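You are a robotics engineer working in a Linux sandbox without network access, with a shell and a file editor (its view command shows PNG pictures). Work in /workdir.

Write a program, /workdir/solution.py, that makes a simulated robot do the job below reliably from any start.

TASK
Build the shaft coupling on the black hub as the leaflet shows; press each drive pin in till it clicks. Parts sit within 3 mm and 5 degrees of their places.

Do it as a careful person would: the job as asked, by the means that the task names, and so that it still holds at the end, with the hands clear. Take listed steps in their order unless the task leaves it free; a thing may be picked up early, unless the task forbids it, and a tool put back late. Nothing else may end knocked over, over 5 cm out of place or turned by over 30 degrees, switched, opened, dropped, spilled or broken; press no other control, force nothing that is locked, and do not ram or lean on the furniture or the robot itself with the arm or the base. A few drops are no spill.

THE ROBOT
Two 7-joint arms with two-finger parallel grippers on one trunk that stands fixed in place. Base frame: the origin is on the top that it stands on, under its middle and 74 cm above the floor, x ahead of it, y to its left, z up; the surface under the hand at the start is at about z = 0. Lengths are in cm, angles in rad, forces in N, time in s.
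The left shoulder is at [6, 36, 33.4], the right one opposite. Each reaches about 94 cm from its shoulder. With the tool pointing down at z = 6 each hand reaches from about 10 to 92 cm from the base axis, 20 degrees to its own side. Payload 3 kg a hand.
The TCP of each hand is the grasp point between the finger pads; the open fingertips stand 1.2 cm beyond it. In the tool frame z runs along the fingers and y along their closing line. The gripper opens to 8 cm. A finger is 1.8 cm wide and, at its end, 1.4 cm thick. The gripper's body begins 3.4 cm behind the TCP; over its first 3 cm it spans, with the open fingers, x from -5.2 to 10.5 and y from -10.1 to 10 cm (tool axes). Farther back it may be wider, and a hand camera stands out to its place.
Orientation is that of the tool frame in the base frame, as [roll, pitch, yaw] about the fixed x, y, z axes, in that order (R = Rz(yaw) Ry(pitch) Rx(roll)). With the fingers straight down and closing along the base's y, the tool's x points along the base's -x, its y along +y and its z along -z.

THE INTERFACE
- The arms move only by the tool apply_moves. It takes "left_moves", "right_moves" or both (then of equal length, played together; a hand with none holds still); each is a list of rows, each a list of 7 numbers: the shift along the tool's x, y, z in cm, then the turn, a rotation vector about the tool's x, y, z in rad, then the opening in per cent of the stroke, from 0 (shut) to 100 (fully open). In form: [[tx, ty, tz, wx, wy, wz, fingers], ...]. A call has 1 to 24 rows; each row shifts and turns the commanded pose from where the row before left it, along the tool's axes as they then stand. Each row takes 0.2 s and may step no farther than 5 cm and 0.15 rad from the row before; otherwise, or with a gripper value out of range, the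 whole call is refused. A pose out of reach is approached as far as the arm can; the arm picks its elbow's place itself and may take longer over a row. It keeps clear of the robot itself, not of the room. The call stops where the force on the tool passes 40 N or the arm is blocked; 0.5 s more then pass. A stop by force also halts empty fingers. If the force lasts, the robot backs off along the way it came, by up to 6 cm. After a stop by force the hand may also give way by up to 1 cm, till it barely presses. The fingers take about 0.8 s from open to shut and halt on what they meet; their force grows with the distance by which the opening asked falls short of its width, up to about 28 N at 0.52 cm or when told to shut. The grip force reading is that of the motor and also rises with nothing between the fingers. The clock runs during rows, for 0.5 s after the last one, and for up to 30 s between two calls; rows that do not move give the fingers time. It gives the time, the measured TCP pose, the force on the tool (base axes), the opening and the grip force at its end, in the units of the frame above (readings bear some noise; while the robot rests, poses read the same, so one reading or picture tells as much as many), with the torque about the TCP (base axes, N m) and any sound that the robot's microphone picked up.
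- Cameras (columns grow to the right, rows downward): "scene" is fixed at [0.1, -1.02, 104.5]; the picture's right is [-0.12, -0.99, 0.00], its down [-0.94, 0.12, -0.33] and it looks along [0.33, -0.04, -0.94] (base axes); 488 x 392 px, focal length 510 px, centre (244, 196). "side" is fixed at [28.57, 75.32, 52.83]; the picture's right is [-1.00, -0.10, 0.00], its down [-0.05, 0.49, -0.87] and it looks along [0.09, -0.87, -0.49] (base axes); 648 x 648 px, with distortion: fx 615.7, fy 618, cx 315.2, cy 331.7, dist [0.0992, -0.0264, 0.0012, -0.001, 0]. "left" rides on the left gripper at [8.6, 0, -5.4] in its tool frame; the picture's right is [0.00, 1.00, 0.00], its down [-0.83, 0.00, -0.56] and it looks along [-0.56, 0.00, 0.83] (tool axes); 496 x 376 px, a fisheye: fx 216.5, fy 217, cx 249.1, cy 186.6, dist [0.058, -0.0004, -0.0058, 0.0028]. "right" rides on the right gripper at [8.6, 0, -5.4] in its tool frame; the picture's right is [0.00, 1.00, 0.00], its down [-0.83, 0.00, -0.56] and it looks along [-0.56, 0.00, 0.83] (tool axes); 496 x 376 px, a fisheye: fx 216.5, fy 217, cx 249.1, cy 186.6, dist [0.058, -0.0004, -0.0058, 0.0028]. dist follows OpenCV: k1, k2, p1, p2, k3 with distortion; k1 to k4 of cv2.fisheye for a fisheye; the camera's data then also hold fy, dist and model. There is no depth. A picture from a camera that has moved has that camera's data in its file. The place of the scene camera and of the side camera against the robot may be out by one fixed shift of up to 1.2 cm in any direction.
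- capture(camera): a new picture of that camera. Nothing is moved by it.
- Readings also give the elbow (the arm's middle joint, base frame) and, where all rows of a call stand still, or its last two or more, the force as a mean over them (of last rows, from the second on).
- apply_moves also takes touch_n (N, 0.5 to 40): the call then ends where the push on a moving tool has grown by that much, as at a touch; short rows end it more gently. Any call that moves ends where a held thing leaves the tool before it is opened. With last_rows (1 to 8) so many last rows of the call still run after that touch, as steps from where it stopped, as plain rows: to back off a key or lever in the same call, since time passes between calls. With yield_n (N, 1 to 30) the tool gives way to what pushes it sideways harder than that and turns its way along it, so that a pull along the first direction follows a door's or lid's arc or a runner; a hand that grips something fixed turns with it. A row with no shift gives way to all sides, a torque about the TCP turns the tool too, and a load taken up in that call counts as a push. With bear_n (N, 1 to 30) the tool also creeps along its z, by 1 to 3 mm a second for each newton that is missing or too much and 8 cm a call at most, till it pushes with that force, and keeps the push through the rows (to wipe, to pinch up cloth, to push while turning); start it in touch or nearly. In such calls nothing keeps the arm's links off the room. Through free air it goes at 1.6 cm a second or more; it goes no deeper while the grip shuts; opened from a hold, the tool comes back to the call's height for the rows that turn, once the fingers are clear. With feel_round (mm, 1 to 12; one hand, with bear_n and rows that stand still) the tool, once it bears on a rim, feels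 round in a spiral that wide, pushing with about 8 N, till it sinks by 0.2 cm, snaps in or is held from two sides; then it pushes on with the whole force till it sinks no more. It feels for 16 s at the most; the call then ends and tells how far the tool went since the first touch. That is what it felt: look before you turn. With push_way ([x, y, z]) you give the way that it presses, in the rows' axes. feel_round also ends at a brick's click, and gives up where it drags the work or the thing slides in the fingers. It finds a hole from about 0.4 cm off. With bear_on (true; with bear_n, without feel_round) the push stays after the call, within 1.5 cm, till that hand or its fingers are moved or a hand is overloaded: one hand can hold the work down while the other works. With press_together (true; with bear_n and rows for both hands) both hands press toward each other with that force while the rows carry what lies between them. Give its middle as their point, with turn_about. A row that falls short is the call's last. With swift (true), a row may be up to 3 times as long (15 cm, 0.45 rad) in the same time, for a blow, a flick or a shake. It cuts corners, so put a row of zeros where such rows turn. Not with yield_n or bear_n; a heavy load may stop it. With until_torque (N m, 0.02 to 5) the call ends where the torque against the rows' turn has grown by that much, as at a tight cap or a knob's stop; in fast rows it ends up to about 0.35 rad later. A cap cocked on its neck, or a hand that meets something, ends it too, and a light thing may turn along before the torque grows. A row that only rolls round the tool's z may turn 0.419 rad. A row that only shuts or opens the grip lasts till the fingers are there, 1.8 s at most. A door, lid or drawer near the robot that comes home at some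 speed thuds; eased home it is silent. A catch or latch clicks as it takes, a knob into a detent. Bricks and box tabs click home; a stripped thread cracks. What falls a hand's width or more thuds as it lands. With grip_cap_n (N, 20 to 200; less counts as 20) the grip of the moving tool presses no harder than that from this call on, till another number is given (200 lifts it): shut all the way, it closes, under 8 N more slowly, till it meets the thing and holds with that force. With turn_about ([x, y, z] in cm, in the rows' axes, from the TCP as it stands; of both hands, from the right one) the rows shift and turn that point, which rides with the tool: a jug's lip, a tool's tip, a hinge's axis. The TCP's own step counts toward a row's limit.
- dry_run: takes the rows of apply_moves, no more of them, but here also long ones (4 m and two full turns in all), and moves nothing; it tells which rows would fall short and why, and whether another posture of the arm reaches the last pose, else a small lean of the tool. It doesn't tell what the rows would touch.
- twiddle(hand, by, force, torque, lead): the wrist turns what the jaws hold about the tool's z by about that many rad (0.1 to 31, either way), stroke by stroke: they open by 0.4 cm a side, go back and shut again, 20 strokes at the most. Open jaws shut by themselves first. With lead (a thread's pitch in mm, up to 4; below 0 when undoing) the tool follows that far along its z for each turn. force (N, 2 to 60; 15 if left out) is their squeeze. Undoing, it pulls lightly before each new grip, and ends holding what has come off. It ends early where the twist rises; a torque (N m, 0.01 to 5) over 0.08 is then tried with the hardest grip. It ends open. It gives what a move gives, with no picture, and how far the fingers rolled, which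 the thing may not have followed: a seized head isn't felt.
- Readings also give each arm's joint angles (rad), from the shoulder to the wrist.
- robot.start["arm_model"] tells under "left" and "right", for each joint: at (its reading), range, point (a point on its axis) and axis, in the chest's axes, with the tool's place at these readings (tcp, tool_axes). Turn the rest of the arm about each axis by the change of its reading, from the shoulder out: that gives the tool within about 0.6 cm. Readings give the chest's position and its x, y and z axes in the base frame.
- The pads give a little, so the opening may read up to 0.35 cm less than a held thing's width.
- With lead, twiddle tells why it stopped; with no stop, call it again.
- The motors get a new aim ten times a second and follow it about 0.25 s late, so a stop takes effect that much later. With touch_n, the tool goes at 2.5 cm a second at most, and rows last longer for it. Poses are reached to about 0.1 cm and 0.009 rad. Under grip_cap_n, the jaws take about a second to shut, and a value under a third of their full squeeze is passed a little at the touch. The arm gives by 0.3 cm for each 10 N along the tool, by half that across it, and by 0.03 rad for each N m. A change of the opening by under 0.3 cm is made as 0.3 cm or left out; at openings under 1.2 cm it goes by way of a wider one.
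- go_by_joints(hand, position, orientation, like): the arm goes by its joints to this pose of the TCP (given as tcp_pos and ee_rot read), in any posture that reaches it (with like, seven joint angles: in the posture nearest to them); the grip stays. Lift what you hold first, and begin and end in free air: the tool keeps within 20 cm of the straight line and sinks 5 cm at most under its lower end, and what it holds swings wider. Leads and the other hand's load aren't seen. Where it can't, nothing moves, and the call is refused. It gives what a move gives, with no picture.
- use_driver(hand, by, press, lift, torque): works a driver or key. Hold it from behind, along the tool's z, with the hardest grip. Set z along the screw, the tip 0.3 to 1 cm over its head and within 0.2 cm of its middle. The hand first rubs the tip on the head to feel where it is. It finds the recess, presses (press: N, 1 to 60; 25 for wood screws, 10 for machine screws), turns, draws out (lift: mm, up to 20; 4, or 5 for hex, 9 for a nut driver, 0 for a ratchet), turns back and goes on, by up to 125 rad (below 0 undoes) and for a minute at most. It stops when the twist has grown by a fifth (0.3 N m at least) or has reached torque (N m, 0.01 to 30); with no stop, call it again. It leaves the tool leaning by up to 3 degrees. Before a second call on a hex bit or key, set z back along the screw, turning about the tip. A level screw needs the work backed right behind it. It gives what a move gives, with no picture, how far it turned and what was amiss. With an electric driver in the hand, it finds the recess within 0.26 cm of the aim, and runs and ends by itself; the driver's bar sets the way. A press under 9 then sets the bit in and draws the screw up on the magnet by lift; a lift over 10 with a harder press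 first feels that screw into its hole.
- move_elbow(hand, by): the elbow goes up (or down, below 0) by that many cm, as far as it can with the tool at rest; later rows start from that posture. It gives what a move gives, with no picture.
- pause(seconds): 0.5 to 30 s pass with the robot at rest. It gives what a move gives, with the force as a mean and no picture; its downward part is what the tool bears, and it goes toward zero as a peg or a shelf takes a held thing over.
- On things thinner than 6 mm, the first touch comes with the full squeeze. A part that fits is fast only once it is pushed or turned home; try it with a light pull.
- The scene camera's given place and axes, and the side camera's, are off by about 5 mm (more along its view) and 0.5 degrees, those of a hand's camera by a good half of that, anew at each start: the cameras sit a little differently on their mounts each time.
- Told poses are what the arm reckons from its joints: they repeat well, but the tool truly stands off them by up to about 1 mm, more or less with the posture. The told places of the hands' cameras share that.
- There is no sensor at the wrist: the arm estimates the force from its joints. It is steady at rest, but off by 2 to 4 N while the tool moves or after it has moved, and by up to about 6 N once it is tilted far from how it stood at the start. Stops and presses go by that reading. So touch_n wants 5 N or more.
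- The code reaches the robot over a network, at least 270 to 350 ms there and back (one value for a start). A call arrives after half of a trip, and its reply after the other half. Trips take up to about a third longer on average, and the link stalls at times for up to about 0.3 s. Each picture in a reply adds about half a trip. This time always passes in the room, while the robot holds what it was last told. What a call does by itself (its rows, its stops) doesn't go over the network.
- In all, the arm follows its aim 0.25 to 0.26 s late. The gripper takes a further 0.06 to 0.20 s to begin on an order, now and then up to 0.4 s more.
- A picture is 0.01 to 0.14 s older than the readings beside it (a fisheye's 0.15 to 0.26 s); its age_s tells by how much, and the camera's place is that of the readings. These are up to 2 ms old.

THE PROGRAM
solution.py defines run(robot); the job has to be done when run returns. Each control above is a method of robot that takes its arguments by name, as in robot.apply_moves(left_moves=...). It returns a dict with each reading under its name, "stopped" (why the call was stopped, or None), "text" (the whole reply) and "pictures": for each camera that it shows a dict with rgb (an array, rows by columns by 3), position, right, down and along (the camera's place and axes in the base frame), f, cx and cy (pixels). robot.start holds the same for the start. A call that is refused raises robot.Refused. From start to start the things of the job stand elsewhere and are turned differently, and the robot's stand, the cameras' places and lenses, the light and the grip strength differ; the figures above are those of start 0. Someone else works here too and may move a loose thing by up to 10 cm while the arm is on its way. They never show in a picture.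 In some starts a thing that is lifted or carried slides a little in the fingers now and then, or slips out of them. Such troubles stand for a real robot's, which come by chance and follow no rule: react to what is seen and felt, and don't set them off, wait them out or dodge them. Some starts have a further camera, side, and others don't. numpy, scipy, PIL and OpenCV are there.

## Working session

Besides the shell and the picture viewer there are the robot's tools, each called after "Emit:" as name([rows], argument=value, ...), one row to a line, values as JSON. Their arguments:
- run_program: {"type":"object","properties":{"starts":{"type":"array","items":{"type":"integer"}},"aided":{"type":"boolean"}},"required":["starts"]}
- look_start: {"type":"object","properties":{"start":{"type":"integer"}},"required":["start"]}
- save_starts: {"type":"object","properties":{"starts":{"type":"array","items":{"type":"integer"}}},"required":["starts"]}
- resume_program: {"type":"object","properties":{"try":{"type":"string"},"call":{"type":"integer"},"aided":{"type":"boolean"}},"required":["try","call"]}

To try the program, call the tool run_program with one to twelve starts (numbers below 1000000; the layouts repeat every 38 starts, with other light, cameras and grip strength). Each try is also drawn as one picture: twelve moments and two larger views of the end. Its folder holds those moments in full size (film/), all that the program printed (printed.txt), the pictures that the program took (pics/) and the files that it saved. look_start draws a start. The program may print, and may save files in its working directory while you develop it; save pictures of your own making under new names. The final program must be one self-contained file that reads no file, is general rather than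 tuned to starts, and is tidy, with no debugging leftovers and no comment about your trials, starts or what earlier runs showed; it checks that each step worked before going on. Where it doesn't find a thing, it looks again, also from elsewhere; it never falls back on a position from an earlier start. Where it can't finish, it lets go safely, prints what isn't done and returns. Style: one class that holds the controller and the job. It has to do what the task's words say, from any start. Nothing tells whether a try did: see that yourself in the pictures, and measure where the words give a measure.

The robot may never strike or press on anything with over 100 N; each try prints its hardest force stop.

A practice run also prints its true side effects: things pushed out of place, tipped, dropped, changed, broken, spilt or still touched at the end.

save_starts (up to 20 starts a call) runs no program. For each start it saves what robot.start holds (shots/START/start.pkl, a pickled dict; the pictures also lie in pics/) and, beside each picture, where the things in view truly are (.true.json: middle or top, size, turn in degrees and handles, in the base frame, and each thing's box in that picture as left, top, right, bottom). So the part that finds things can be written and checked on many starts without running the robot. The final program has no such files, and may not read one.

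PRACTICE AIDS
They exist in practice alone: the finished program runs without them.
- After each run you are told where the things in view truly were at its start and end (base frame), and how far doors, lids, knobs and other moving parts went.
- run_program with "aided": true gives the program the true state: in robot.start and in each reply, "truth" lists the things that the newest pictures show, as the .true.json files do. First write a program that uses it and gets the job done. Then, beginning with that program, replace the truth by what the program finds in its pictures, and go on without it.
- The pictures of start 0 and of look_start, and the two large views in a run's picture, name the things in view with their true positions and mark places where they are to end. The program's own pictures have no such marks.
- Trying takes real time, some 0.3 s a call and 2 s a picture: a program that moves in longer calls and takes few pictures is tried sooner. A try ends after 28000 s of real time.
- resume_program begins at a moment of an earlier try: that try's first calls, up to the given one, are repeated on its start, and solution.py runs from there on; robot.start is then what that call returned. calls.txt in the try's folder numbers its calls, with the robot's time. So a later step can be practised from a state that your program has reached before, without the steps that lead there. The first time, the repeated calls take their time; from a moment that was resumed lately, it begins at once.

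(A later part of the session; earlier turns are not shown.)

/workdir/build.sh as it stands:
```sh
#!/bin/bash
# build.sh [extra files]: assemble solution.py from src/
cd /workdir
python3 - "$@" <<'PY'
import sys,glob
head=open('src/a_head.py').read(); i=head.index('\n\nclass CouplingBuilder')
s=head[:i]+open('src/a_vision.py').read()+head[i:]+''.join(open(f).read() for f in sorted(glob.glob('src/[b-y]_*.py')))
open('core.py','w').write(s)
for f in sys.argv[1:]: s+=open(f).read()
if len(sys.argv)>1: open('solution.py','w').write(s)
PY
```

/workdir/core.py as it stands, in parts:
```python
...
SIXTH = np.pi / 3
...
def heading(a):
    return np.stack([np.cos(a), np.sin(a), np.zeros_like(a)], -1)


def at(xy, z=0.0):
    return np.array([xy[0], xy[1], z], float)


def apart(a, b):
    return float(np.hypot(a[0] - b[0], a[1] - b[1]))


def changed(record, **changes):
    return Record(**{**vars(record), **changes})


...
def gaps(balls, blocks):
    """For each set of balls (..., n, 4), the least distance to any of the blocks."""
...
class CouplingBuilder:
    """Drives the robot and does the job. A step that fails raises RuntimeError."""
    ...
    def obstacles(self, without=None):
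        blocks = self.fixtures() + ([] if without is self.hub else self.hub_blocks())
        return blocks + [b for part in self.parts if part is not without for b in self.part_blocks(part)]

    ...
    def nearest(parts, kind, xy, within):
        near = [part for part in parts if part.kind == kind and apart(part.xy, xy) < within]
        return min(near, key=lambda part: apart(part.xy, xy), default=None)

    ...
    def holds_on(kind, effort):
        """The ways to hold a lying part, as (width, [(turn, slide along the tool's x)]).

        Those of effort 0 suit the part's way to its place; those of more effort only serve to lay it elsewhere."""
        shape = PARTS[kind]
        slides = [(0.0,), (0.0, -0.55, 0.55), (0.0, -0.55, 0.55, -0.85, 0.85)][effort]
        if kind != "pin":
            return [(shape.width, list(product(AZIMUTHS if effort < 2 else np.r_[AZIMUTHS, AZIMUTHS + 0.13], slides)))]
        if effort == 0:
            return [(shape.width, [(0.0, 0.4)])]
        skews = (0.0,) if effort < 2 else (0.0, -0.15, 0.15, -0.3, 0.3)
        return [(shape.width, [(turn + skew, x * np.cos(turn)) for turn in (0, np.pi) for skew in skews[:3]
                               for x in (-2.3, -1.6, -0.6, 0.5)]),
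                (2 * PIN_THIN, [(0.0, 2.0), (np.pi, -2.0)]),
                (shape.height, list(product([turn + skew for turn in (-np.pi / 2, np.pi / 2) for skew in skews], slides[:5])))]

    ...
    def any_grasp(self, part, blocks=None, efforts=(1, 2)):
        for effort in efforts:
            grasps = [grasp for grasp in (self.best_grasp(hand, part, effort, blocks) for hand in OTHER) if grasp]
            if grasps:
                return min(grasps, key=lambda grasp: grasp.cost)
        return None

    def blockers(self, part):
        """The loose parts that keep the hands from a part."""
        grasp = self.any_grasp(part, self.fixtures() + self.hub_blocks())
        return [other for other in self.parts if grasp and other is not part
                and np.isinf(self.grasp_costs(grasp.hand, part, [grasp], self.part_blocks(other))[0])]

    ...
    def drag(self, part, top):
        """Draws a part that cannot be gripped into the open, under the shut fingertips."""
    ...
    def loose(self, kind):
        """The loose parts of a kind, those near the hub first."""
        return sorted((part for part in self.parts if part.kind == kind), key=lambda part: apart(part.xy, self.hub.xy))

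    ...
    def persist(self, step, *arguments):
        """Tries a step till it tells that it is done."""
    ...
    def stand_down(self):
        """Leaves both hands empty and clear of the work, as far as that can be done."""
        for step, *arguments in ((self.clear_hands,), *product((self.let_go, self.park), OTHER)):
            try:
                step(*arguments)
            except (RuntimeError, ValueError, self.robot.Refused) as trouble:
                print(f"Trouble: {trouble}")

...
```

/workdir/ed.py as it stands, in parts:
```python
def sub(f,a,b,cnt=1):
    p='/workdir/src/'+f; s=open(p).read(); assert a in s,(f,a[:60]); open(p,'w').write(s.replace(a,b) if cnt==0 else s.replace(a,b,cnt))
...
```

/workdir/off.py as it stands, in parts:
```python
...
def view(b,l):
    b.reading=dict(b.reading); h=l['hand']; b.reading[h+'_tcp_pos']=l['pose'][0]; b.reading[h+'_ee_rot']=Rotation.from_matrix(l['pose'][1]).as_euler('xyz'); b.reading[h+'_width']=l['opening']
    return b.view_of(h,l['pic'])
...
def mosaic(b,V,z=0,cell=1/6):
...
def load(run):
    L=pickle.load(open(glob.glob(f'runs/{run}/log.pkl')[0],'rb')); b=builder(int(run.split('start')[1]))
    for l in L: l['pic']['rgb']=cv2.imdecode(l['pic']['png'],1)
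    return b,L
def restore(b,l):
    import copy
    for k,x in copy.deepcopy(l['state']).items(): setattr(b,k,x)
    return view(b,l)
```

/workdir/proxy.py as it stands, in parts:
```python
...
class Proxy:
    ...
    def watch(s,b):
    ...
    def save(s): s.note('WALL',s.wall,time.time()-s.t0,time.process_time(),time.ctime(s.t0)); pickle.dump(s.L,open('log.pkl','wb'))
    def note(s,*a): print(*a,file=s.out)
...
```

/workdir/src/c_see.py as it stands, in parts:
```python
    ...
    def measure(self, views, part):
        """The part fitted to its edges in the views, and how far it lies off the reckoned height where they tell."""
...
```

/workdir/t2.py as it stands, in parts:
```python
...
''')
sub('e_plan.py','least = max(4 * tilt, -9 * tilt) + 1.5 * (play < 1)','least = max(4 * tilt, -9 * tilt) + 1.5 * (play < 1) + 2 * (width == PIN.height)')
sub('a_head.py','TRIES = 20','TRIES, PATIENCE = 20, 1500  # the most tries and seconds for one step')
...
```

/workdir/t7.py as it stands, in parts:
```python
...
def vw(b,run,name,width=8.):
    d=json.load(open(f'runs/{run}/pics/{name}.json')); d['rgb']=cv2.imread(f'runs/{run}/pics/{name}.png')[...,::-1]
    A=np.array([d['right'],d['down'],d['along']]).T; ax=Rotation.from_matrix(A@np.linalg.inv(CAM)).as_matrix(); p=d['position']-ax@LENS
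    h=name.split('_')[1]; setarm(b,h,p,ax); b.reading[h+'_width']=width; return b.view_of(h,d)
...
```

View /workdir/v/b.png

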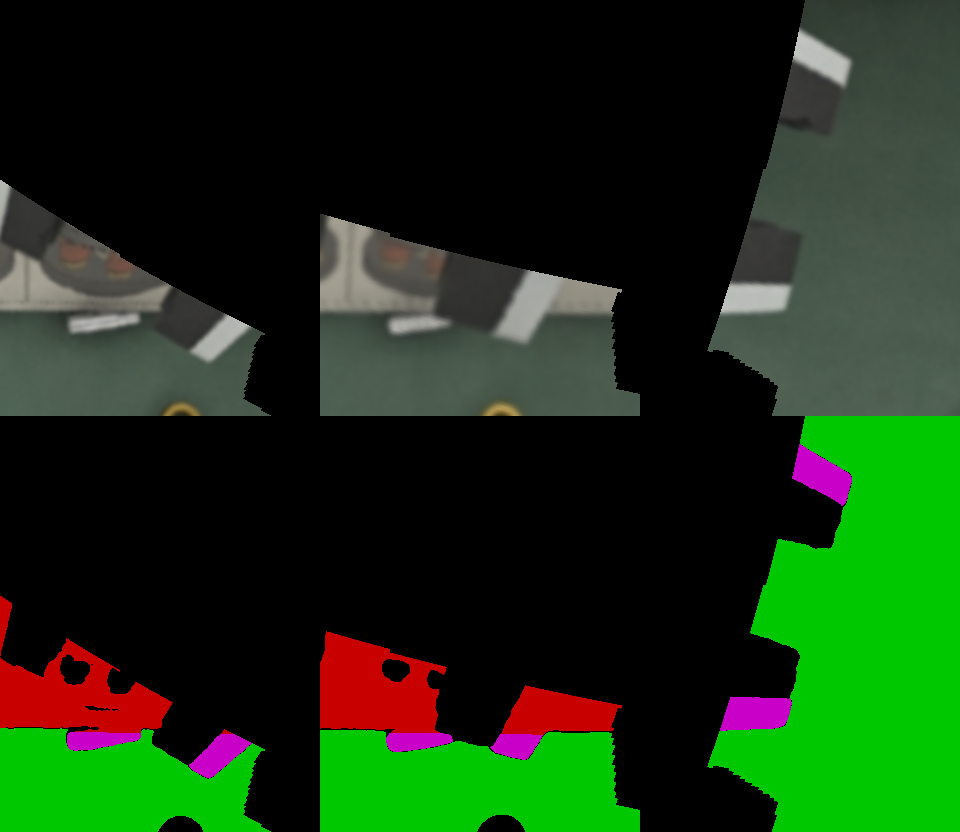

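```bash
cd /workdir && sed -n '225,250p;318,330p' runs/028_start135/calls.txt | cut -c1-160; python3 t6.py | awk '{print}' | cut -c1-200 | tail -70
```

```text
225 487.2 s capture
226 490.5 s apply_moves
227 491.7 s apply_moves
228 493.3 s apply_moves
229 495.1 s apply_moves
230 497.7 s go_by_joints
231 499.2 s pause
232 500.8 s pause
233 502.3 s pause
234 506.2 s go_by_joints
235 509.0 s go_by_joints
236 512.3 s go_by_joints
237 512.7 s capture
238 516.0 s go_by_joints
239 516.4 s capture
240 518.9 s go_by_joints
241 519.2 s capture
242 522.0 s go_by_joints
243 522.3 s capture
244 525.9 s go_by_joints
245 529.8 s go_by_joints
246 530.0 s capture
247 534.0 s go_by_joints
248 534.3 s capture
249 542.0 s go_by_joints
250 542.3 s capture
318 692.9 s capture
319 696.0 s go_by_joints
320 696.3 s capture
321 699.0 s go_by_joints
322 699.3 s capture
323 702.2 s go_by_joints
324 702.5 s capture
325 705.8 s go_by_joints
326 708.8 s go_by_joints
327 709.2 s capture
328 711.6 s go_by_joints
329 711.9 s capture
330 714.5 s go_by_joints
021_start23 280 tilt -0.0 z 1.47 pin in tool [-0.38 -0.04  0.77] skew 1.57 ['1.27 39.1', '1.27 39.0', '1.27 39.4'] 
021_start24 268 tilt -0.0 z 1.43 pin in tool [ 0.02 -0.03  0.73] skew -0.0 ['4.41 43.9', '4.41 43.8', '4.41 44.4'] 
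022_start28 357 tilt -0.0 z 1.38 pin in tool [-0.32 -0.01  0.68] skew -1.56 ['1.25 41.7', '1.25 41.6', '1.25 42.3'] 
023_start47 255 tilt 0.0 z 1.41 pin in tool [ 0.03 -0.05  0.71] skew 0.01 ['4.4 30.4', '4.4 30.5', '4.4 30.7'] 
023_start56 94 tilt 0.0 z 1.39 pin in tool [ 0.04 -0.03  0.69] skew 0.01 ['4.43 24.4', '4.43 23.6', '4.43 24.2'] 
023_start56 159 tilt -0.0 z 1.43 pin in tool [-0.58  0.01  0.73] skew -0.03 ['4.43 24.1', '4.43 23.6', '4.43 23.8'] 
023_start56 210 tilt -0.25 z 1.57 pin in tool [0.23 0.02 0.84] skew 0.0 ['4.43 24.3', '0.0 16.8'] BAD
023_start56 317 tilt 0.25 z 1.62 pin in tool [-0.21  0.06  0.89] skew -0.02 ['4.43 23.7', '4.43 23.3', '4.41 23.7'] 
023_start71 208 tilt -0.0 z 1.4 pin in tool [ 0.55 -0.02  0.7 ] skew -0.0 ['4.45 28.5', '4.45 29.1', '4.45 29.1'] 
023_start71 251 tilt -0.0 z 1.44 pin in tool [0.52 0.06 0.74] skew -0.03 ['4.41 29.1', '4.41 29.5', '4.41 29.1'] 
023_start72 225 tilt 0.5 z 1.64 pin in tool [0.04 0.   1.1 ] skew 0.01 ['4.42 24.5', '4.42 24.6', '4.42 24.6'] 
023_start72 311 tilt 0.65 z 1.71 pin in tool [-0.19 -0.    1.13] skew 0.01 ['4.42 24.4', '1.91 0.1'] BAD
023_start72 325 tilt 0.65 z 1.7 pin in tool [-0.61  0.04  0.79] skew -0.0 ['4.44 25.3', '4.44 24.7', '4.44 24.9'] 
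023_start73 215 tilt 0.25 z 1.6 pin in tool [0.62 0.11 1.09] skew 0.3 ['1.26 38.4'] BAD
023_start73 278 tilt 0.5 z 1.6 pin in tool [-0.43  0.02  0.79] skew -0.01 ['4.41 38.2', '4.41 37.9', '4.41 38.3'] 
023_start73 323 tilt 0.0 z 1.41 pin in tool [-0.    0.02  0.71] skew -0.02 ['0.0 29.7'] BAD
023_start74 231 tilt 0.25 z 1.57 pin in tool [-0.2  -0.02  0.85] skew 0.01 ['4.44 23.1', '4.44 23.4', '4.44 23.0'] 
023_start75 285 tilt 0.0 z 1.41 pin in tool [ 0.05 -0.04  0.71] skew -0.01 ['4.4 42.5', '4.4 43.4', '4.4 42.7'] 
023_start75 329 tilt -0.0 z 1.47 pin in tool [-0.46  0.08  0.77] skew -0.01 ['4.4 43.1', '4.4 42.7', '4.4 42.4'] 
024_start100 276 tilt -0.0 z 1.44 pin in tool [-0.04  0.04  0.74] skew -0.01 ['4.6 0.0', '4.45 17.7', '4.45 17.6'] 
024_start101 204 tilt -0.0 z 1.42 pin in tool [-0.54 -0.02  0.72] skew -0.01 ['4.59 0.0', '4.43 19.6', '4.43 19.3'] 
024_start102 162 tilt -0.0 z 1.44 pin in tool [0.05 0.03 0.74] skew -0.01 ['4.68 0.1', '4.44 24.3', '4.44 24.7'] 
024_start102 252 tilt 0.0 z 1.39 pin in tool [0.06 0.01 0.69] skew -0.01 ['4.62 0.1', '4.44 21.6', '4.44 22.3'] 
024_start103 48 tilt 0.0 z 1.39 pin in tool [ 0.84 -0.    0.69] skew 0.3 ['4.6 0.0', '4.03 1.0'] BAD
024_start103 280 tilt 0.0 z 1.44 pin in tool [-0.46 -0.05  0.74] skew 0.29 ['4.6 0.1', '4.44 21.0', '4.44 21.0'] 
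024_start106 156 tilt 0.66 z 1.72 pin in tool [-0.11  0.01  1.2 ] skew 0.01 ['4.68 0.0', '4.41 23.9', '4.41 24.8'] 
024_start109 222 tilt -0.0 z 1.45 pin in tool [ 0.56 -0.01  0.75] skew 0.03 ['4.71 0.0', '4.45 20.2', '4.45 19.1'] 
024_start110 154 tilt 0.5 z 1.68 pin in tool [-0.44 -0.07  0.88] skew 0.01 ['4.69 0.3', '4.42 24.3', '4.42 23.9'] 
024_start111 199 tilt 0.5 z 1.65 pin in tool [-0.46  0.07  0.83] skew 0.0 ['4.68 0.1', '4.45 17.7', '4.45 17.4'] 
027_start124 250 tilt -0.01 z 1.4 pin in tool [-0.56  0.1   0.7 ] skew 0.01 ['4.69 0.0', '4.46 19.6', '4.46 20.5'] 
027_start132 96 tilt -0.0 z 1.43 pin in tool [0.03 0.03 0.73] skew -0.01 ['4.6 0.0', '4.44 17.9', '4.44 18.0'] 
027_start132 143 tilt -0.0 z 1.41 pin in tool [-0.54 -0.03  0.71] skew -0.0 ['4.62 0.0', '4.44 18.2', '4.44 17.8'] 
027_start132 191 tilt -0.25 z 1.59 pin in tool [ 0.12 -0.    0.89] skew 0.0 ['4.62 0.0', '4.44 18.0', '4.44 18.0'] 
027_start133 216 tilt 0.0 z 1.43 pin in tool [-0.58 -0.    0.73] skew -0.0 ['4.67 0.0', '4.44 21.0', '4.44 21.5'] 
027_start133 302 tilt -0.0 z 1.45 pin in tool [-0.01 -0.01  0.75] skew -0.0 ['4.6 0.1', '4.44 21.7', '4.44 21.1'] 
027_start134 187 tilt 0.25 z 1.64 pin in tool [0.68 0.02 1.14] skew -0.3 ['4.69 0.1', '4.0 0.0'] BAD
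027_start134 209 tilt 0.65 z 1.65 pin in tool [ 0.06 -0.02  1.24] skew -0.15 ['4.69 0.0', '4.39 27.1', '4.39 26.9'] 
027_start153 211 tilt -0.0 z 1.42 pin in tool [-0.03  0.02  0.72] skew -0.0 ['4.67 0.0', '4.45 21.1', '4.45 20.5'] 
```

```bash
cd /workdir && cat > e4.py <<'EOF'
from ed import *
sub('e_plan.py','''                (shape.height, list(product([turn + skew for turn in (-np.pi / 2, np.pi / 2) for skew in skews], slides[:5])))]''',
'''                (shape.height, [(turn + skew, slide) for turn in (-np.pi / 2, np.pi / 2) for skew in skews for slide in slides
                                if abs(slide) + abs(skew) * shape.height / 2 < 0.7])]''')
EOF
cp core.py core_old.py; python3 e4.py && ./build.sh && cat > t13.py <<'EOF'
from off import *
import core_old
def show(g): return g and (g.hand,round(g.turn,2),g.tilt,g.width,round(g.opening,1),g.offset.round(2),round(g.cost,1))
for run,n in (('023_start73',215),('024_start103',48),('024_start103',280),('027_start134',187),('027_start134',209)):
    b,L=load(run); e=[x for x in L if x['n']<n][-1]; restore(b,e)
    for a in b.arms.values(): a.bad_poses=[]
    p=e['pose'][0]+5.5*e['pose'][1][:,2]
    pin=b.nearest(b.parts,'pin',p,4)
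    print(run,pin.xy,round(pin.yaw,2),'hub',b.hub.xy,'new',show(b.any_grasp(pin)),'blockers',[(q.kind,q.xy.round(1)) for q in b.blockers(pin)])
    print('   near',[(q.kind,q.xy.round(1),round(q.yaw,2)) for q in b.parts if apart(q.xy,pin.xy)<9 and q is not pin], np.round(b.rack[0][:5],1), round(b.leaflet[0]-20,1))
    print('   others',[show(b.any_grasp(q)) for q in b.loose('pin') if q is not pin])
EOF
python3 t13.py
```

```text
023_start73 [24.133 11.082] 4.85 hub [22.898  0.295] new None blockers []
   near [] [29.9 18.   3.1  4.   6.4] 51.8
   others [('right', -1.57, 0.5, 4.5, 6.0, array([ 0.  , -0.  ,  1.65]), np.float64(4.3)), ('left', 1.57, 0.0, 4.5, 6.0, array([0.  , 0.  , 1.37]), np.float64(2.0))]
024_start103 [35.003 25.464] 4.43 hub [26.107  6.646] new ('right', -1.27, 0.0, 4.5, 6.0, array([ 0.  , -0.  ,  1.37]), np.float64(4.5)) blockers []
   near [('collar', array([40. , 22.5]), np.float64(0.0))] [29.9 28.2  3.1  4.   6.4] 51.5
   others [('right', 3.14, 0.0, 1.4, 2.9, array([-0.6 ,  0.  ,  1.37]), np.float64(2.4)), ('right', 0.0, 0.0, 1.4, 2.9, array([0.5 , 0.  , 1.37]), np.float64(2.5)), ('right', 3.14, 0.0, 1.4, 2.9, array([-2.3 ,  0.  ,  1.37]), np.float64(2.6)), ('right', 0.0, 0.0, 1.4, 2.9, array([-1.6 , -0.  ,  1.37]), np.float64(4.4)), ('right', 0.0, 0.5, 1.4, 2.9, array([-2.3 , -0.  ,  1.65]), np.float64(3.8)), ('right', 3.14, 0.25, 1.0, 2.5, array([ 2.  , -0.  ,  1.56]), np.float64(3.0))]
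024_start103 [35.349 25.142] 4.43 hub [26.137  6.679] new ('right', -1.57, 0.0, 4.5, 6.0, array([-0.  ,  0.55,  1.37]), np.float64(4.8)) blockers []
   near [('collar', array([39.9, 22.5]), np.float64(-0.0))] [29.9 28.2  3.1  4.   6.4] 51.5
   others [('right', 3.14, 0.25, 1.0, 2.5, array([ 2.  , -0.  ,  1.56]), np.float64(3.3)), ('right', 0.0, 0.5, 1.4, 2.9, array([-2.3 , -0.  ,  1.65]), np.float64(6.4))]
027_start134 [ 53.565 -12.448] 5.54 hub [31.299 -8.009] new ('left', 1.57, 0.8, 4.5, 6.0, array([-0.  , -0.55,  1.65]), np.float64(10.6)) blockers [('buffer', array([53.9, -9.8]))]
   near [('buffer', array([53.9, -9.8]), np.float64(0.0))] [35.1 13.   3.2  4.   6.4] 57.0
   others [('right', 3.14, 0.5, 1.4, 2.9, array([ 0.5 , -0.  ,  1.65]), np.float64(2.8))]
027_start134 [ 53.871 -12.708] 5.61 hub [31.299 -8.009] new None blockers [('buffer', array([53.9, -9.9]))]
   near [('buffer', array([53.9, -9.9]), np.float64(0.0))] [35.1 13.   3.2  4.   6.4] 57.0
   others [('right', 3.14, 0.5, 1.4, 2.9, array([ 0.5 , -0.  ,  1.65]), np.float64(2.8))]
```

```bash
cd /workdir && grep -H "^DRAG" runs/*/out.txt | cut -c1-160; cat tr.sh
```

```text
runs/022_start0/out.txt:DRAG pin [-10.16  -9.04] 2.1 [-0.26  0.97  0.  ] 0.95 0.0 left
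runs/022_start0/out.txt:DRAG pin [-10.1  -14.52] 2.5 [1. 0. 0.] 0.5 0.0 right
runs/022_start0/out.txt:DRAG pin [-10.1  -14.41] 2.5 [1. 0. 0.] 0.5 0.5 right
runs/022_start0/out.txt:DRAG pin [-10.1  -14.56] 2.3 [1. 0. 0.] 0.8 0.0 right
runs/022_start0/out.txt:DRAG collar [ 23.23 -15.13] 4.2 [-0.5  -0.87  0.  ] 0.0 0.0 left
runs/022_start28/out.txt:DRAG collar [16.72 34.24] 0.8 [0.71 0.71 0.  ] 0.95 1.0 left
runs/022_start3/out.txt:DRAG buffer [23.44 -3.12] 5.76 [ 0.26 -0.97  0.  ] 0.0 0.0 left
runs/022_start3/out.txt:DRAG buffer [23.44 -3.18] 5.77 [ 0.26 -0.97  0.  ] 0.0 0.0 left
runs/022_start3/out.txt:DRAG buffer [23.43 -3.14] 5.73 [ 0.26 -0.97  0.  ] 0.0 0.0 left
runs/022_start3/out.txt:DRAG buffer [23.46 -3.2 ] 5.84 [ 0.26 -0.97  0.  ] 0.0 0.0 left
runs/022_start3/out.txt:DRAG buffer [23.5  -3.21] 5.78 [ 0.26 -0.97  0.  ] 0.0 0.0 left
runs/022_start3/out.txt:DRAG buffer [23.53 -3.16] 5.8 [ 0.26 -0.97  0.  ] 0.0 0.0 left
runs/022_start32/out.txt:DRAG collar [ 43.65 -12.6 ] 2.18 [-1.  0.  0.] 0.0 0.0 left
runs/022_start32/out.txt:DRAG collar [ 40.69 -12.06] 1.43 [-0.97 -0.26  0.  ] 0.0 1.0 left
runs/022_start33/out.txt:DRAG collar [30.19 -0.82] 4.83 [-0.71 -0.71  0.  ] 0.0 1.7 left
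runs/022_start33/out.txt:DRAG collar [30.13 -0.87] 4.76 [-0.71 -0.71  0.  ] 0.0 1.7 left
runs/022_start33/out.txt:DRAG collar [30.13 -0.9 ] 4.78 [-0.71 -0.71  0.  ] 0.0 1.7 left
runs/022_start33/out.txt:DRAG collar [37.11 -3.19] 4.57 [ 0.87 -0.5   0.  ] 0.0 0.0 left
runs/022_start34/out.txt:DRAG collar [28.19  8.45] 4.7 [ 0.97 -0.26  0.  ] 0.0 1.0 right
runs/022_start34/out.txt:DRAG collar [28.26  8.34] 4.63 [ 0.97 -0.26  0.  ] 0.0 1.0 right
runs/022_start34/out.txt:DRAG collar [28.3   8.33] 4.6 [ 0.97 -0.26  0.  ] 0.0 0.5 right
runs/022_start34/out.txt:DRAG collar [28.5   8.17] 4.35 [ 0.97 -0.26  0.  ] 0.0 0.5 right
runs/022_start35/out.txt:DRAG spacer [25.91 -3.33] 4.41 [ 0.71 -0.71  0.  ] 0.0 0.0 left
runs/022_start36/out.txt:DRAG collar [32.01  9.51] 5.05 [ 0.97 -0.26  0.  ] 0.0 1.0 right
runs/022_start36/out.txt:DRAG collar [32.    9.48] 5.01 [ 0.97 -0.26  0.  ] 0.0 1.0 right
runs/022_start36/out.txt:DRAG collar [32.05  9.43] 4.99 [ 0.97 -0.26  0.  ] 0.0 0.5 right
runs/022_start36/out.txt:DRAG collar [32.16  9.29] 4.93 [ 0.97 -0.26  0.  ] 0.0 0.5 right
runs/022_start36/out.txt:DRAG collar [32.32  9.15] 4.88 [ 0.97 -0.26  0.  ] 0.0 0.5 right
runs/022_start36/out.txt:DRAG collar [32.42  9.06] 4.83 [ 0.97 -0.26  0.  ] 0.0 0.5 right
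runs/022_start36/out.txt:DRAG collar [32.58  8.96] 4.79 [1. 0. 0.] 0.0 0.0 right
runs/022_start36/out.txt:DRAG collar [32.78  8.89] 4.67 [1. 0. 0.] 0.0 1.0 right
runs/022_start36/out.txt:DRAG collar [32.81  8.89] 4.62 [1. 0. 0.] 0.0 1.7 right
runs/022_start36/out.txt:DRAG collar [32.91  8.77] 4.49 [1. 0. 0.] 0.0 1.0 right
runs/022_start36/out.txt:DRAG collar [32.82  8.84] 4.68 [1. 0. 0.] 0.0 1.0 right
runs/022_start36/out.txt:DRAG collar [32.86  8.82] 4.6 [1. 0. 0.] 0.0 1.7 right
runs/022_start36/out.txt:DRAG collar [32.85  8.84] 4.67 [1. 0. 0.] 0.0 1.0 right
runs/022_start36/out.txt:DRAG collar [32.89  8.83] 4.65 [1. 0. 0.] 0.0 1.0 right
runs/022_start36/out.txt:DRAG collar [32.92  8.81] 4.6 [1. 0. 0.] 0.0 1.7 right
runs/022_start36/out.txt:DRAG collar [32.95  8.82] 4.61 [1. 0. 0.] 0.0 1.7 right
runs/022_start36/out.txt:DRAG collar [32.97  8.82] 4.63 [1. 0. 0.] 0.0 1.0 right
runs/022_start37/out.txt:DRAG spacer [37.47 20.33] 2.38 [0.87 0.5  0.  ] 0.0 0.0 right
runs/022_start37/out.txt:DRAG collar [21.43 -1.25] 4.61 [-0.71 -0.71  0.  ] 0.0 0.0 left
runs/022_start37/out.txt:DRAG buffer [ 9.95 -1.3 ] 1.93 [-0. -1.  0.] 0.8 1.0 left
runs/022_start37/out.txt:DRAG buffer [ 9.96 -1.92] 2.04 [-0. -1.  0.] 0.8 0.5 left
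runs/023_start56/out.txt:DRAG collar [28.4  -0.85] 4.98 [ 0.87 -0.5   0.  ] 0.0 0.0 left
runs/023_start56/out.txt:DRAG collar [24.78  5.22] 4.81 [0.26 0.97 0.  ] 0.0 0.0 right
runs/023_start56/out.txt:DRAG collar [25.    5.72] 4.53 [0.26 0.97 0.  ] 0.0 0.5 right
runs/023_start69/out.txt:DRAG buffer [30.3  -4.69] 6.2 [0.97 0.26 0.  ] 0.0 0.0 left
runs/023_start69/out.txt:DRAG buffer [30.66 -4.47] 6.13 [1. 0. 0.] 0.5 0.0 left
runs/023_start69/out.txt:DRAG buffer [30.69 -4.42] 6.12 [1. 0. 0.] 0.5 0.0 left
runs/023_start69/out.txt:DRAG buffer [30.8  -4.33] 6.11 [1. 0. 0.] 0.0 0.0 left
runs/023_start69/out.txt:DRAG buffer [30.94 -4.17] 6.11 [1. 0. 0.] 0.0 0.0 left
runs/023_start69/out.txt:DRAG buffer [31.56 -4.09] 6.07 [1. 0. 0.] 0.0 0.0 left
runs/023_start69/out.txt:DRAG buffer [31.63 -4.06] 6.05 [1. 0. 0.] 0.0 0.0 left
runs/023_start72/out.txt:DRAG buffer [24.52 16.05] 5.96 [0. 1. 0.] 0.0 0.0 right
runs/023_start72/out.txt:DRAG buffer [24.18 16.51] 5.75 [0. 1. 0.] 0.0 0.0 right
runs/023_start72/out.txt:DRAG buffer [11.64 26.27] 2.69 [1. 0. 0.] 0.95 1.0 left
runs/023_start72/out.txt:DRAG buffer [12.37 26.21] 2.57 [1. 0. 0.] 0.95 0.0 left
runs/023_start72/out.txt:DRAG buffer [13.1  26.13] 2.68 [0.97 0.26 0.  ] 0.95 0.0 left
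runs/023_start72/out.txt:DRAG buffer [14.33 26.05] 2.58 [1. 0. 0.] 0.8 0.5 left
runs/023_start72/out.txt:DRAG buffer [15.02 26.07] 2.71 [1. 0. 0.] 0.8 0.0 left
runs/023_start72/out.txt:DRAG buffer [16.25 26.13] 2.67 [1. 0. 0.] 0.8 0.0 left
runs/023_start74/out.txt:DRAG pin [ 56.36 -12.86] 1.4 [-1.  0.  0.] 0.8 0.5 left
runs/023_start74/out.txt:DRAG pin [56.54 10.04] 1.4 [-1.  0.  0.] 0.8 0.5 right
runs/023_start76/out.txt:DRAG pin [31.24 -7.47] 5.11 [0.87 0.5  0.  ] 0.0 1.0 left
runs/023_start76/out.txt:DRAG pin [31.75 -7.02] 5.08 [0.97 0.26 0.  ] 0.0 0.0 left
runs/023_start76/out.txt:DRAG pin [32.16 -6.69] 5.13 [0.87 0.5  0.  ] 0.0 0.0 left
runs/023_start76/out.txt:DRAG pin [32.98 -6.13] 5.22 [0.87 0.5  0.  ] 0.0 0.0 left
runs/023_start76/out.txt:DRAG collar [27.97 -4.74] 4.56 [0. 1. 0.] 0.0 0.0 left
runs/024_start104/out.txt:DRAG collar [16.83 34.24] 0.8 [0.71 0.71 0.  ] 0.95 1.0 left
runs/024_start110/out.txt:DRAG pin [56.97 25.62] 1.4 [-0.97  0.26  0.  ] 0.8 0.5 right
#!/bin/bash
# tr.sh run pattern occurrence before after : log lines around a match
n=$(grep -n "$2" runs/$1/out.txt | sed -n ${3:-1}p | cut -d: -f1)
sed -n $((n-${4:-10})),$((n+${5:-0}))p runs/$1/out.txt | sed -e 's/stopped in row \([0-9]*\) ([a-z ]*): the force on the tool changed[^<]*/TOUCH@\1 /' -e 's#persist/##; s#fit/##; s#/move##; s#look_at_hub/look_at#hub#; s#travel/follow#go#; s#set_fingers#f#; s#, #,#g; s/hardest press[^:]*: [0-9]* N//; s/the [a-z]* tool went since the first touch//; s/stopped in row . ([a-z]* hand): it sank[^<]*/SANK /' | grep -v PIC | cut -c1-${6:-170}
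```

```bash
cd /workdir && cat > t14.py <<'EOF'
from off import *
class Stop(Exception): pass
def show(g): return g and (g.hand,round(g.turn,2),g.tilt,g.width,round(g.opening,1),g.offset.round(2),round(float(g.cost),1))
b,L=load('023_start73'); e=[x for x in L if x['n']<215][-1]; restore(b,e)
for a in b.arms.values(): a.bad_poses=[]
pin=b.nearest(b.parts,'pin',(24,11),4)
b.robot.note=print
def tr(*a,**k): raise Stop
b.travel=tr
try: b.drag(pin,1.4)
except Stop: pass
im=mosaic(b,[view(b,l) for l in L[:8]]+[view(b,e)],cell=1/14); cv2.imwrite('v/b.png',im[560:1000,450:1000])
# survey: random pin poses near fixtures, which fraction has a grasp / drag
rng=np.random.default_rng(0); b.parts=[]; cnt=collections.Counter()
b.robot.note=lambda *a:None
for k in range(150):
    xy=np.r_[b.hub.xy]+rng.uniform(-14,14,2)+[3,8]; p=Record(kind='pin',xy=xy,yaw=rng.uniform(0,6.28))
    pts=at(xy,.7)+np.outer(np.linspace(-1.55,1.55,5),heading(p.yaw)); g=gaps(np.c_[pts,np.full(5,.7)],b.obstacles())
    if not 0<g<1.5: continue
    if b.any_grasp(p): cnt['grasp']+=1; continue
    try: b.drag(p,1.4)
    except Stop: cnt['drag']+=1
    except RuntimeError: cnt['none']+=1; print(xy,p.yaw)
print(cnt)
EOF
python3 t14.py
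```

```text
DRAG pin [24.13 11.08] 1.4 [-0.87  0.5   0.  ] 0.0 0.0 right
Counter({'grasp': 28, 'drag': 1})
```

View /workdir/v/b.png

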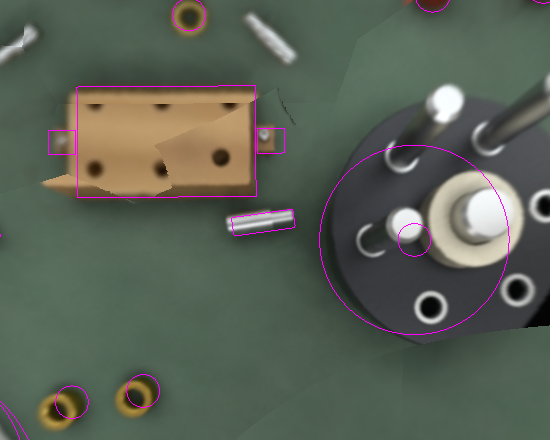

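```bash
cd /workdir && cat > mkres.py <<'EOF'
import base64,pickle
def write(b,steps):
    st={k:getattr(b,k) for k in('parts','hub','stacks','rack','leaflet','table')}
    st['stacks']=[list(s) for s in st['stacks']]
    blob=base64.b64encode(pickle.dumps((st,{h:a.lens_fix for h,a in b.arms.items()},b.robot.start['arm_model']))).decode()
    open('exp_res.py','w').write(f'''
def run(robot):
    import base64
    st,fix,model=pickle.loads(base64.b64decode("{blob}"))
    robot=Proxy(robot); robot.start=dict(robot.start); robot.start.setdefault('arm_model',model)
    b=CouplingBuilder(robot); vars(b).update(st); robot.watch(b)
    for h in fix: b.arms[h].lens_fix=fix[h]
    try:
        for kind,index in {steps}: b.persist(b.fit,kind,index)
        print('done',b.stacks)
    except Exception: robot.note(traceback.format_exc()); print(traceback.format_exc()[-400:])
    b.stand_down(); robot.save()
''')
EOF
python3 -c "
from t8 import *
import mkres
print(b.hub); mkres.write(b,'STEPS[6:7]')" && ./build.sh proxy.py exp_res.py && sed -n '1,3p' runs/028_start135/calls.txt && python3 -c "import solution"
```

```text
namespace(kind='hub', xy=array([31.885,  1.964]), yaw=np.float64(0.5254225280949603), rise=np.float64(-0.03296528920764738), fit=np.float64(0.9150292250957077), range=np.float64(19.71472281909717))
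1 1.5 s apply_moves
2 3.5 s apply_moves
3 6.4 s go_by_joints
```

```bash
cd /workdir && python3 -c "
from t8 import *
v=vw(b,run,'424_right')
for k in range(6):
    h=changed(b.hub,yaw=b.hub.yaw+k*SIXTH); print(k,round(b.measure([v],h).fit,2))"
```

```text
0 0.77
1 0.68
2 0.67
3 0.67
4 0.68
5 0.65
```

Emit:
resume_program(try="028_start135", call=327, aided=true)

```text
start 135: the program ran to its end; ended at 845 s after 58 calls; force stops 0; side effects: none; picture: runs/030_start135/film.png
truly, at the start (base frame, cm): driving hub middle [32.0, 2.0, 2.7], turned -90.0 degrees; brass collar middle [22.4, 18.8, 0.4], turned 125.0 degrees; rubber buffer middle [18.2, -7.9, 1.0], turned 141.0 degrees; brass collar middle [18.9, 8.0, 0.4], turned -177.0 degrees; rubber buffer middle [10.6, -22.3, 1.0], turned -91.0 degrees; brass collar middle [50.2, 18.1, 0.4], turned 144.0 degrees; rubber buffer middle [10.3, -8.1, 1.0], turned 93.0 degrees; brass collar middle [49.0, 33.7, 0.4], turned 148.0 degrees; rubber buffer middle [43.7, -27.1, 1.0], turned -66.0 degrees; brass collar middle [43.1, 16.8, 0.4], turned 67.0 degrees; rubber buffer middle [25.9, -15.1, 1.0], turned 9.0 degrees; brass collar middle [49.6, 2.5, 0.4], turned 26.0 degrees; rubber buffer middle [24.9, -31.8, 1.0], turned 104.0 degrees; nylon spacer middle [43.8, 2.3, 0.5], turned -95.0 degrees; driven hub middle [37.2, -14.1, 2.3], turned -81.0 degrees; drive pin middle [49.9, 12.3, 0.7], turned -79.0 degrees
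truly, at the end (base frame, cm): driving hub middle [32.0, 2.0, 2.7], turned -90.0 degrees; brass collar middle [22.4, 18.8, 0.4], turned 125.0 degrees; rubber buffer middle [18.2, -7.9, 1.0], turned 141.0 degrees; brass collar middle [18.9, 8.0, 0.4], turned -177.0 degrees; rubber buffer middle [10.6, -22.3, 1.0], turned -91.0 degrees; brass collar middle [50.2, 18.1, 0.4], turned 144.0 degrees; rubber buffer middle [10.3, -8.1, 1.0], turned 93.0 degrees; brass collar middle [49.0, 33.7, 0.4], turned 148.0 degrees; rubber buffer middle [43.7, -27.1, 1.0], turned -66.0 degrees; brass collar middle [43.1, 16.8, 0.4], turned 67.0 degrees; rubber buffer middle [25.9, -15.1, 1.0], turned 9.0 degrees; brass collar middle [49.6, 2.5, 0.4], turned 26.0 degrees; rubber buffer middle [24.9, -31.8, 1.0], turned 104.0 degrees; nylon spacer middle [32.0, 2.0, 4.3], turned -140.0 degrees; driven hub middle [37.2, -14.1, 2.3], turned -81.0 degrees; drive pin middle [55.9, 7.4, 0.7], turned -172.0 degrees
done [['pin'], ['pin'], ['pin'], ['pin'], ['pin'], ['pin'], ['spacer']]
```

```bash
cd /workdir && ls runs/030_start135; cut -c1-220 runs/030_start135/out.txt
```

```text
calls.txt
film
film.png
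log.pkl
out.txt
pics
printed.txt
solution.py
1 706.1 persist/fit/search/sweep/look_at/park/travel/follow l [37.98, 57.96, 44.01] F [-0.4, -1.7, 0.5] w 1.99 0.0 [-0.6 -0.5 -0.   2.3 -0.   1.4 -0.1] 
2 709.0 persist/fit/search/sweep/look_at/travel/follow r [39.98, -17.92, 30.0] F [-0.7, 0.9, -3.3] w 2.89 0.1 [ 0.5 -0.5 -0.   2.6 -0.   1.   0.5] 
3 711.4 persist/fit/search/sweep/look_at/travel/follow r [49.37, -12.78, 30.87] F [-0.1, 1.0, -1.1] w 2.89 0.0 [ 0.5  0.2 -0.1  1.8  0.1  1.7  0.2] 
4 persist/fit/search/sweep/look_at/look right PIC
5 719.1 persist/fit/fetch/pick/look_at/travel/follow r [51.84, 16.4, 15.43] F [-1.1, 0.3, -1.5] w 2.89 0.1 [ 0.2  0.8  0.8  1.6 -0.7  1.  -3.3] 
6 720.3 persist/fit/fetch/pick/look_at/travel/follow r [51.88, 16.46, 9.48] F [1.5, -0.7, -1.1] w 2.89 0.0 [ 0.3  0.9  0.7  1.6 -0.7  0.9 -3.3] 
7 persist/fit/fetch/pick/look_at/look right PIC
8 722.6 persist/clear_hands/withdraw/move r [51.86, 16.47, 10.51] F [1.7, 0.6, -2.8] w 8.0 0.1 
9 725.5 persist/fit/fetch/set_aside/pick/look_at/travel/follow r [51.71, 16.6, 9.48] F [0.2, 0.8, -1.5] w 8.0 0.1 [ 0.4  0.9  0.6  1.6 -0.6  0.9 -3.2] 
10 persist/fit/fetch/set_aside/pick/look_at/look right PIC
11 728.0 persist/fit/fetch/set_aside/pick/set_fingers/move r [51.71, 16.6, 9.48] F [0.3, 0.8, -1.6] w 2.92 0.0 
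12 729.4 persist/fit/fetch/set_aside/pick/travel/follow r [51.76, 16.64, 15.45] F [0.5, 0.4, -1.5] w 2.92 0.1 [ 0.4  0.8  0.6  1.6 -0.5  1.  -3.3] 
13 736.8 persist/fit/fetch/set_aside/pick/travel/follow r [51.46, 23.1, 12.91] F [-0.1, 1.6, -3.1] w 2.92 0.1 [ 1.   0.9 -0.1  1.3  0.1  1.   1.5] 
14 738.0 persist/fit/fetch/set_aside/pick/travel/follow r [51.48, 23.08, 7.01] F [-1.4, 0.7, -1.2] w 2.92 0.1 [ 1.   1.  -0.1  1.3  0.1  0.9  1.5] 
15 persist/fit/fetch/set_aside/pick/look right PIC
     m pin 1 [53.28 21.93] 8.924 rise 0.0 fit 0.53 
     m pin 2 [53.45 21.84] 5.695 rise 0.41 fit 0.79 
16 741.8 persist/fit/fetch/set_aside/pick/grip/lower/move r [51.5, 23.15, 1.96] F [0.3, 0.3, -0.6] w 2.92 0.1 
17 743.0 persist/fit/fetch/set_aside/pick/grip/lower/move r [51.5, 23.13, 1.47] F [-0.9, 0.9, -1.2] w 2.92 0.0 
18 744.7 persist/fit/fetch/set_aside/pick/grip/close_on/set_fingers/move r [51.5, 23.14, 1.49] F [-1.0, 0.8, -0.9] w 1.29 38.2 
19 746.4 persist/fit/fetch/set_aside/pick/withdraw/move r [51.5, 23.15, 10.6] F [-0.1, 2.0, -4.5] w 1.29 38.3 
20 751.0 persist/fit/fetch/set_aside/put_down/look_at/travel/follow r [37.21, -27.42, 18.14] F [-1.0, -0.3, -2.5] w 1.29 38.3 [ 0.6 -0.4 -0.4  2.9 -0.3  0.6 -0.8] 
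21 753.1 persist/fit/fetch/set_aside/put_down/look_at/travel/follow r [37.19, -27.49, 12.18] F [-0.6, 0.9, -3.7] w 1.29 38.1 [ 0.8 -0.2 -0.6  3.  -0.3  0.4 -0.8] 
22 persist/fit/fetch/set_aside/put_down/look_at/look right PIC
23 757.9 persist/fit/fetch/set_aside/put_down/travel/follow r [38.23, -32.02, 7.34] F [0.0, 1.0, -3.3] w 1.29 37.9 [ 0.4  0.  -0.3  2.9  0.1  0.2 -3.1] 
24 760.7 persist/fit/fetch/set_aside/put_down/lower/move r [38.21, -31.97, 2.5] F [0.7, -1.1, 0.0] w 1.29 37.5 
25 762.9 persist/fit/fetch/set_aside/put_down/lower/move r [38.3, -32.0, 1.44] F [-0.5, 0.6, 2.2] w 1.29 38.2 
26 764.6 persist/fit/fetch/set_aside/put_down/release/set_fingers/move r [38.29, -32.06, 1.28] F [0.3, 1.0, -0.9] w 2.38 0.0 
27 766.2 persist/fit/fetch/set_aside/put_down/withdraw/move r [38.27, -32.04, 10.42] F [-0.5, 1.8, -3.7] w 2.38 0.1 
28 771.1 persist/fit/fetch/pick/look_at/park/travel/follow r [37.88, -58.01, 43.99] F [0.0, 2.0, -3.5] w 2.38 0.1 [-0.6 -0.5 -0.   2.3 -0.   1.4 -0.1] 
29 775.6 persist/fit/fetch/pick/look_at/travel/follow l [41.53, -31.97, 15.5] F [0.1, -1.7, 0.2] w 1.99 0.0 [ 1.1  0.9  0.1  1.1 -0.1  1.1  1.1] 
30 777.5 persist/fit/fetch/pick/look_at/travel/follow l [41.53, -31.97, 9.36] F [0.2, -1.6, 1.4] w 1.99 0.0 [ 1.1  1.   0.1  1.1 -0.1  1.   1.1] 
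31 persist/fit/fetch/pick/look_at/look left PIC
32 779.6 persist/fit/fetch/pick/set_fingers/move l [41.43, -31.96, 9.4] F [0.4, -1.6, 1.1] w 2.89 0.1 
33 781.0 persist/fit/fetch/pick/travel/follow l [35.44, -31.99, 6.83] F [1.1, -1.2, 1.1] w 2.89 0.1 [ 1.2  0.9 -0.   1.3  0.   0.9  1.2] 
34 persist/fit/fetch/pick/look left PIC
     m pin 1 [ 35.71 -31.91] 3.164 rise 0.0 fit 0.96 
     m pin 2 [ 35.81 -31.91] 3.159 rise 0.1 fit 1.06 
35 785.5 persist/fit/fetch/pick/grip/lower/move l [35.44, -31.99, 2.0] F [-0.2, -0.8, 1.8] w 2.89 0.0 
36 786.8 persist/fit/fetch/pick/grip/lower/move l [35.44, -31.96, 1.41] F [0.1, -0.3, 1.5] w 2.89 0.0 
37 788.5 persist/fit/fetch/pick/grip/close_on/set_fingers/move l [35.43, -31.96, 1.41] F [0.2, -0.4, 1.5] w 1.29 38.2 
38 790.1 persist/fit/fetch/pick/withdraw/move l [35.39, -31.9, 10.51] F [0.5, -2.3, -0.3] w 1.29 38.2 
39 793.9 persist/fit/fetch/hand_over/travel/follow l [42.02, -15.03, 18.05] F [1.1, -1.3, 0.7] w 1.29 38.0 [ 0.8  0.3  0.2  2.1  0.3  0.4 -0.8] 
40 798.3 persist/fit/fetch/hand_over/travel/follow r [42.83, -24.07, 20.54] F [-1.6, -0.4, -1.8] w 2.38 0.0 [-1.3  0.1  1.2  2.6  1.2  1.3 -2.6] 
41 802.4 persist/fit/fetch/hand_over/move r [42.23, -17.48, 18.15] F [-2.5, 0.4, -1.6] w 2.89 0.0 
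42 804.0 persist/fit/fetch/hand_over/close_on/set_fingers/move r [42.2, -17.5, 18.14] F [-3.6, 0.3, -1.6] w 1.29 37.7 
43 805.7 persist/fit/fetch/hand_over/release/set_fingers/move l [42.01, -15.05, 18.02] F [1.1, -1.7, 1.9] w 2.89 0.1 
44 807.3 persist/fit/fetch/hand_over/move l [41.67, -11.86, 26.51] F [1.1, -0.7, 1.0] w 2.89 0.1 
45 810.7 persist/fit/fetch/seat/look_at_hub/look_at/park/travel/follow l [37.98, 58.04, 44.02] F [0.1, -1.9, 1.3] w 2.89 0.0 [-0.6 -0.5 -0.   2.3 -0.   1.4 -0.1] 
   REFUSED persist/fit/fetch/seat/look_at_hub/look_at/travel/follow right [36.5 -0.7 19. ] [ 2.05 -0.03 -1.19  2.5  -0.05  0.66  1.41] it found no way there; nothing moved
46 815.4 persist/fit/fetch/seat/look_at_hub/look_at/travel/follow/follow r [37.44, -14.27, 12.22] F [-1.2, 1.7, -1.7] w 1.29 38.0 [ 0.4  0.1  0.   2.6  0.6  0.9 -0.6] 
47 819.5 persist/fit/fetch/seat/look_at_hub/look_at/travel/follow/follow r [36.43, -0.74, 19.07] F [-1.7, 0.9, -3.2] w 1.29 37.4 [ 1.8 -0.  -1.   2.5 -0.   0.7  1.4] 
48 822.1 persist/fit/fetch/seat/look_at_hub/look_at/travel/follow r [36.46, -0.71, 13.04] F [-0.4, -0.7, -2.0] w 1.29 38.5 [ 1.   0.1 -0.1  2.5  0.   0.5  1.4] 
49 persist/fit/fetch/seat/look_at_hub/look_at/look right PIC
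     m hub 1 [31.92  2.  ] 0.524 rise -0.01 fit 0.68 ('err', [-0.08, 0.0])
50 824.2 persist/fit/fetch/seat/travel/follow r [35.97, -0.4, 12.64] F [1.1, 1.3, -1.7] w 1.29 37.6 [ 0.8  0.1  0.1  2.5 -0.   0.5  1.4] 
51 826.8 persist/fit/fetch/seat/thread/lower/move r [35.9, -0.37, 8.64] F [-0.4, 0.0, -0.3] w 1.29 37.7 
52 829.8 persist/fit/fetch/seat/thread/lower/move r [36.0, -0.36, 7.81] F [2.3, -1.0, -1.4] w 1.29 38.0 stopped in row 11 (right hand): the force on the tool changed by as much as was asked; the commanded pose now lies o
SHORT pin False [ 0.05 -0.03  1.16]
53 834.1 persist/fit/fetch/seat/thread/move r [36.15, -0.36, 6.85] F [1.4, 0.2, -1.4] w 1.29 37.9 the right tool went since the first touch: [0.12, -0.01, -0.95] stopped in row 5 (right hand): it sank and bears again, or
54 836.7 persist/fit/fetch/seat/thread/move r [36.17, -0.33, 6.43] F [-3.8, -3.6, 14.1] w 1.29 38.6 heard: snap 
55 839.1 persist/fit/fetch/seat/release/set_fingers/move r [36.16, -0.34, 6.43] F [-0.2, 1.1, -1.5] w 1.99 0.1 
SHOWS pin 5 True 0.0 []
56 840.5 persist/fit/fetch/seat/check_seat/withdraw/move r [36.14, -0.37, 10.48] F [0.0, 2.0, -3.0] w 1.99 0.1 
57 844.4 stand_down/park/travel/follow r [38.05, -58.06, 43.96] F [0.3, 1.3, -4.0] w 1.99 0.1 [-0.6 -0.5 -0.   2.3 -0.   1.4 -0.1] 
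WALL {'go_by_joints': 74.70985054969788, 'capture': 11.664815187454224, 'apply_moves': 58.104835987091064} 152.12133765220642 7.503011039 Fri Dec 25 15:54:06 2026
```

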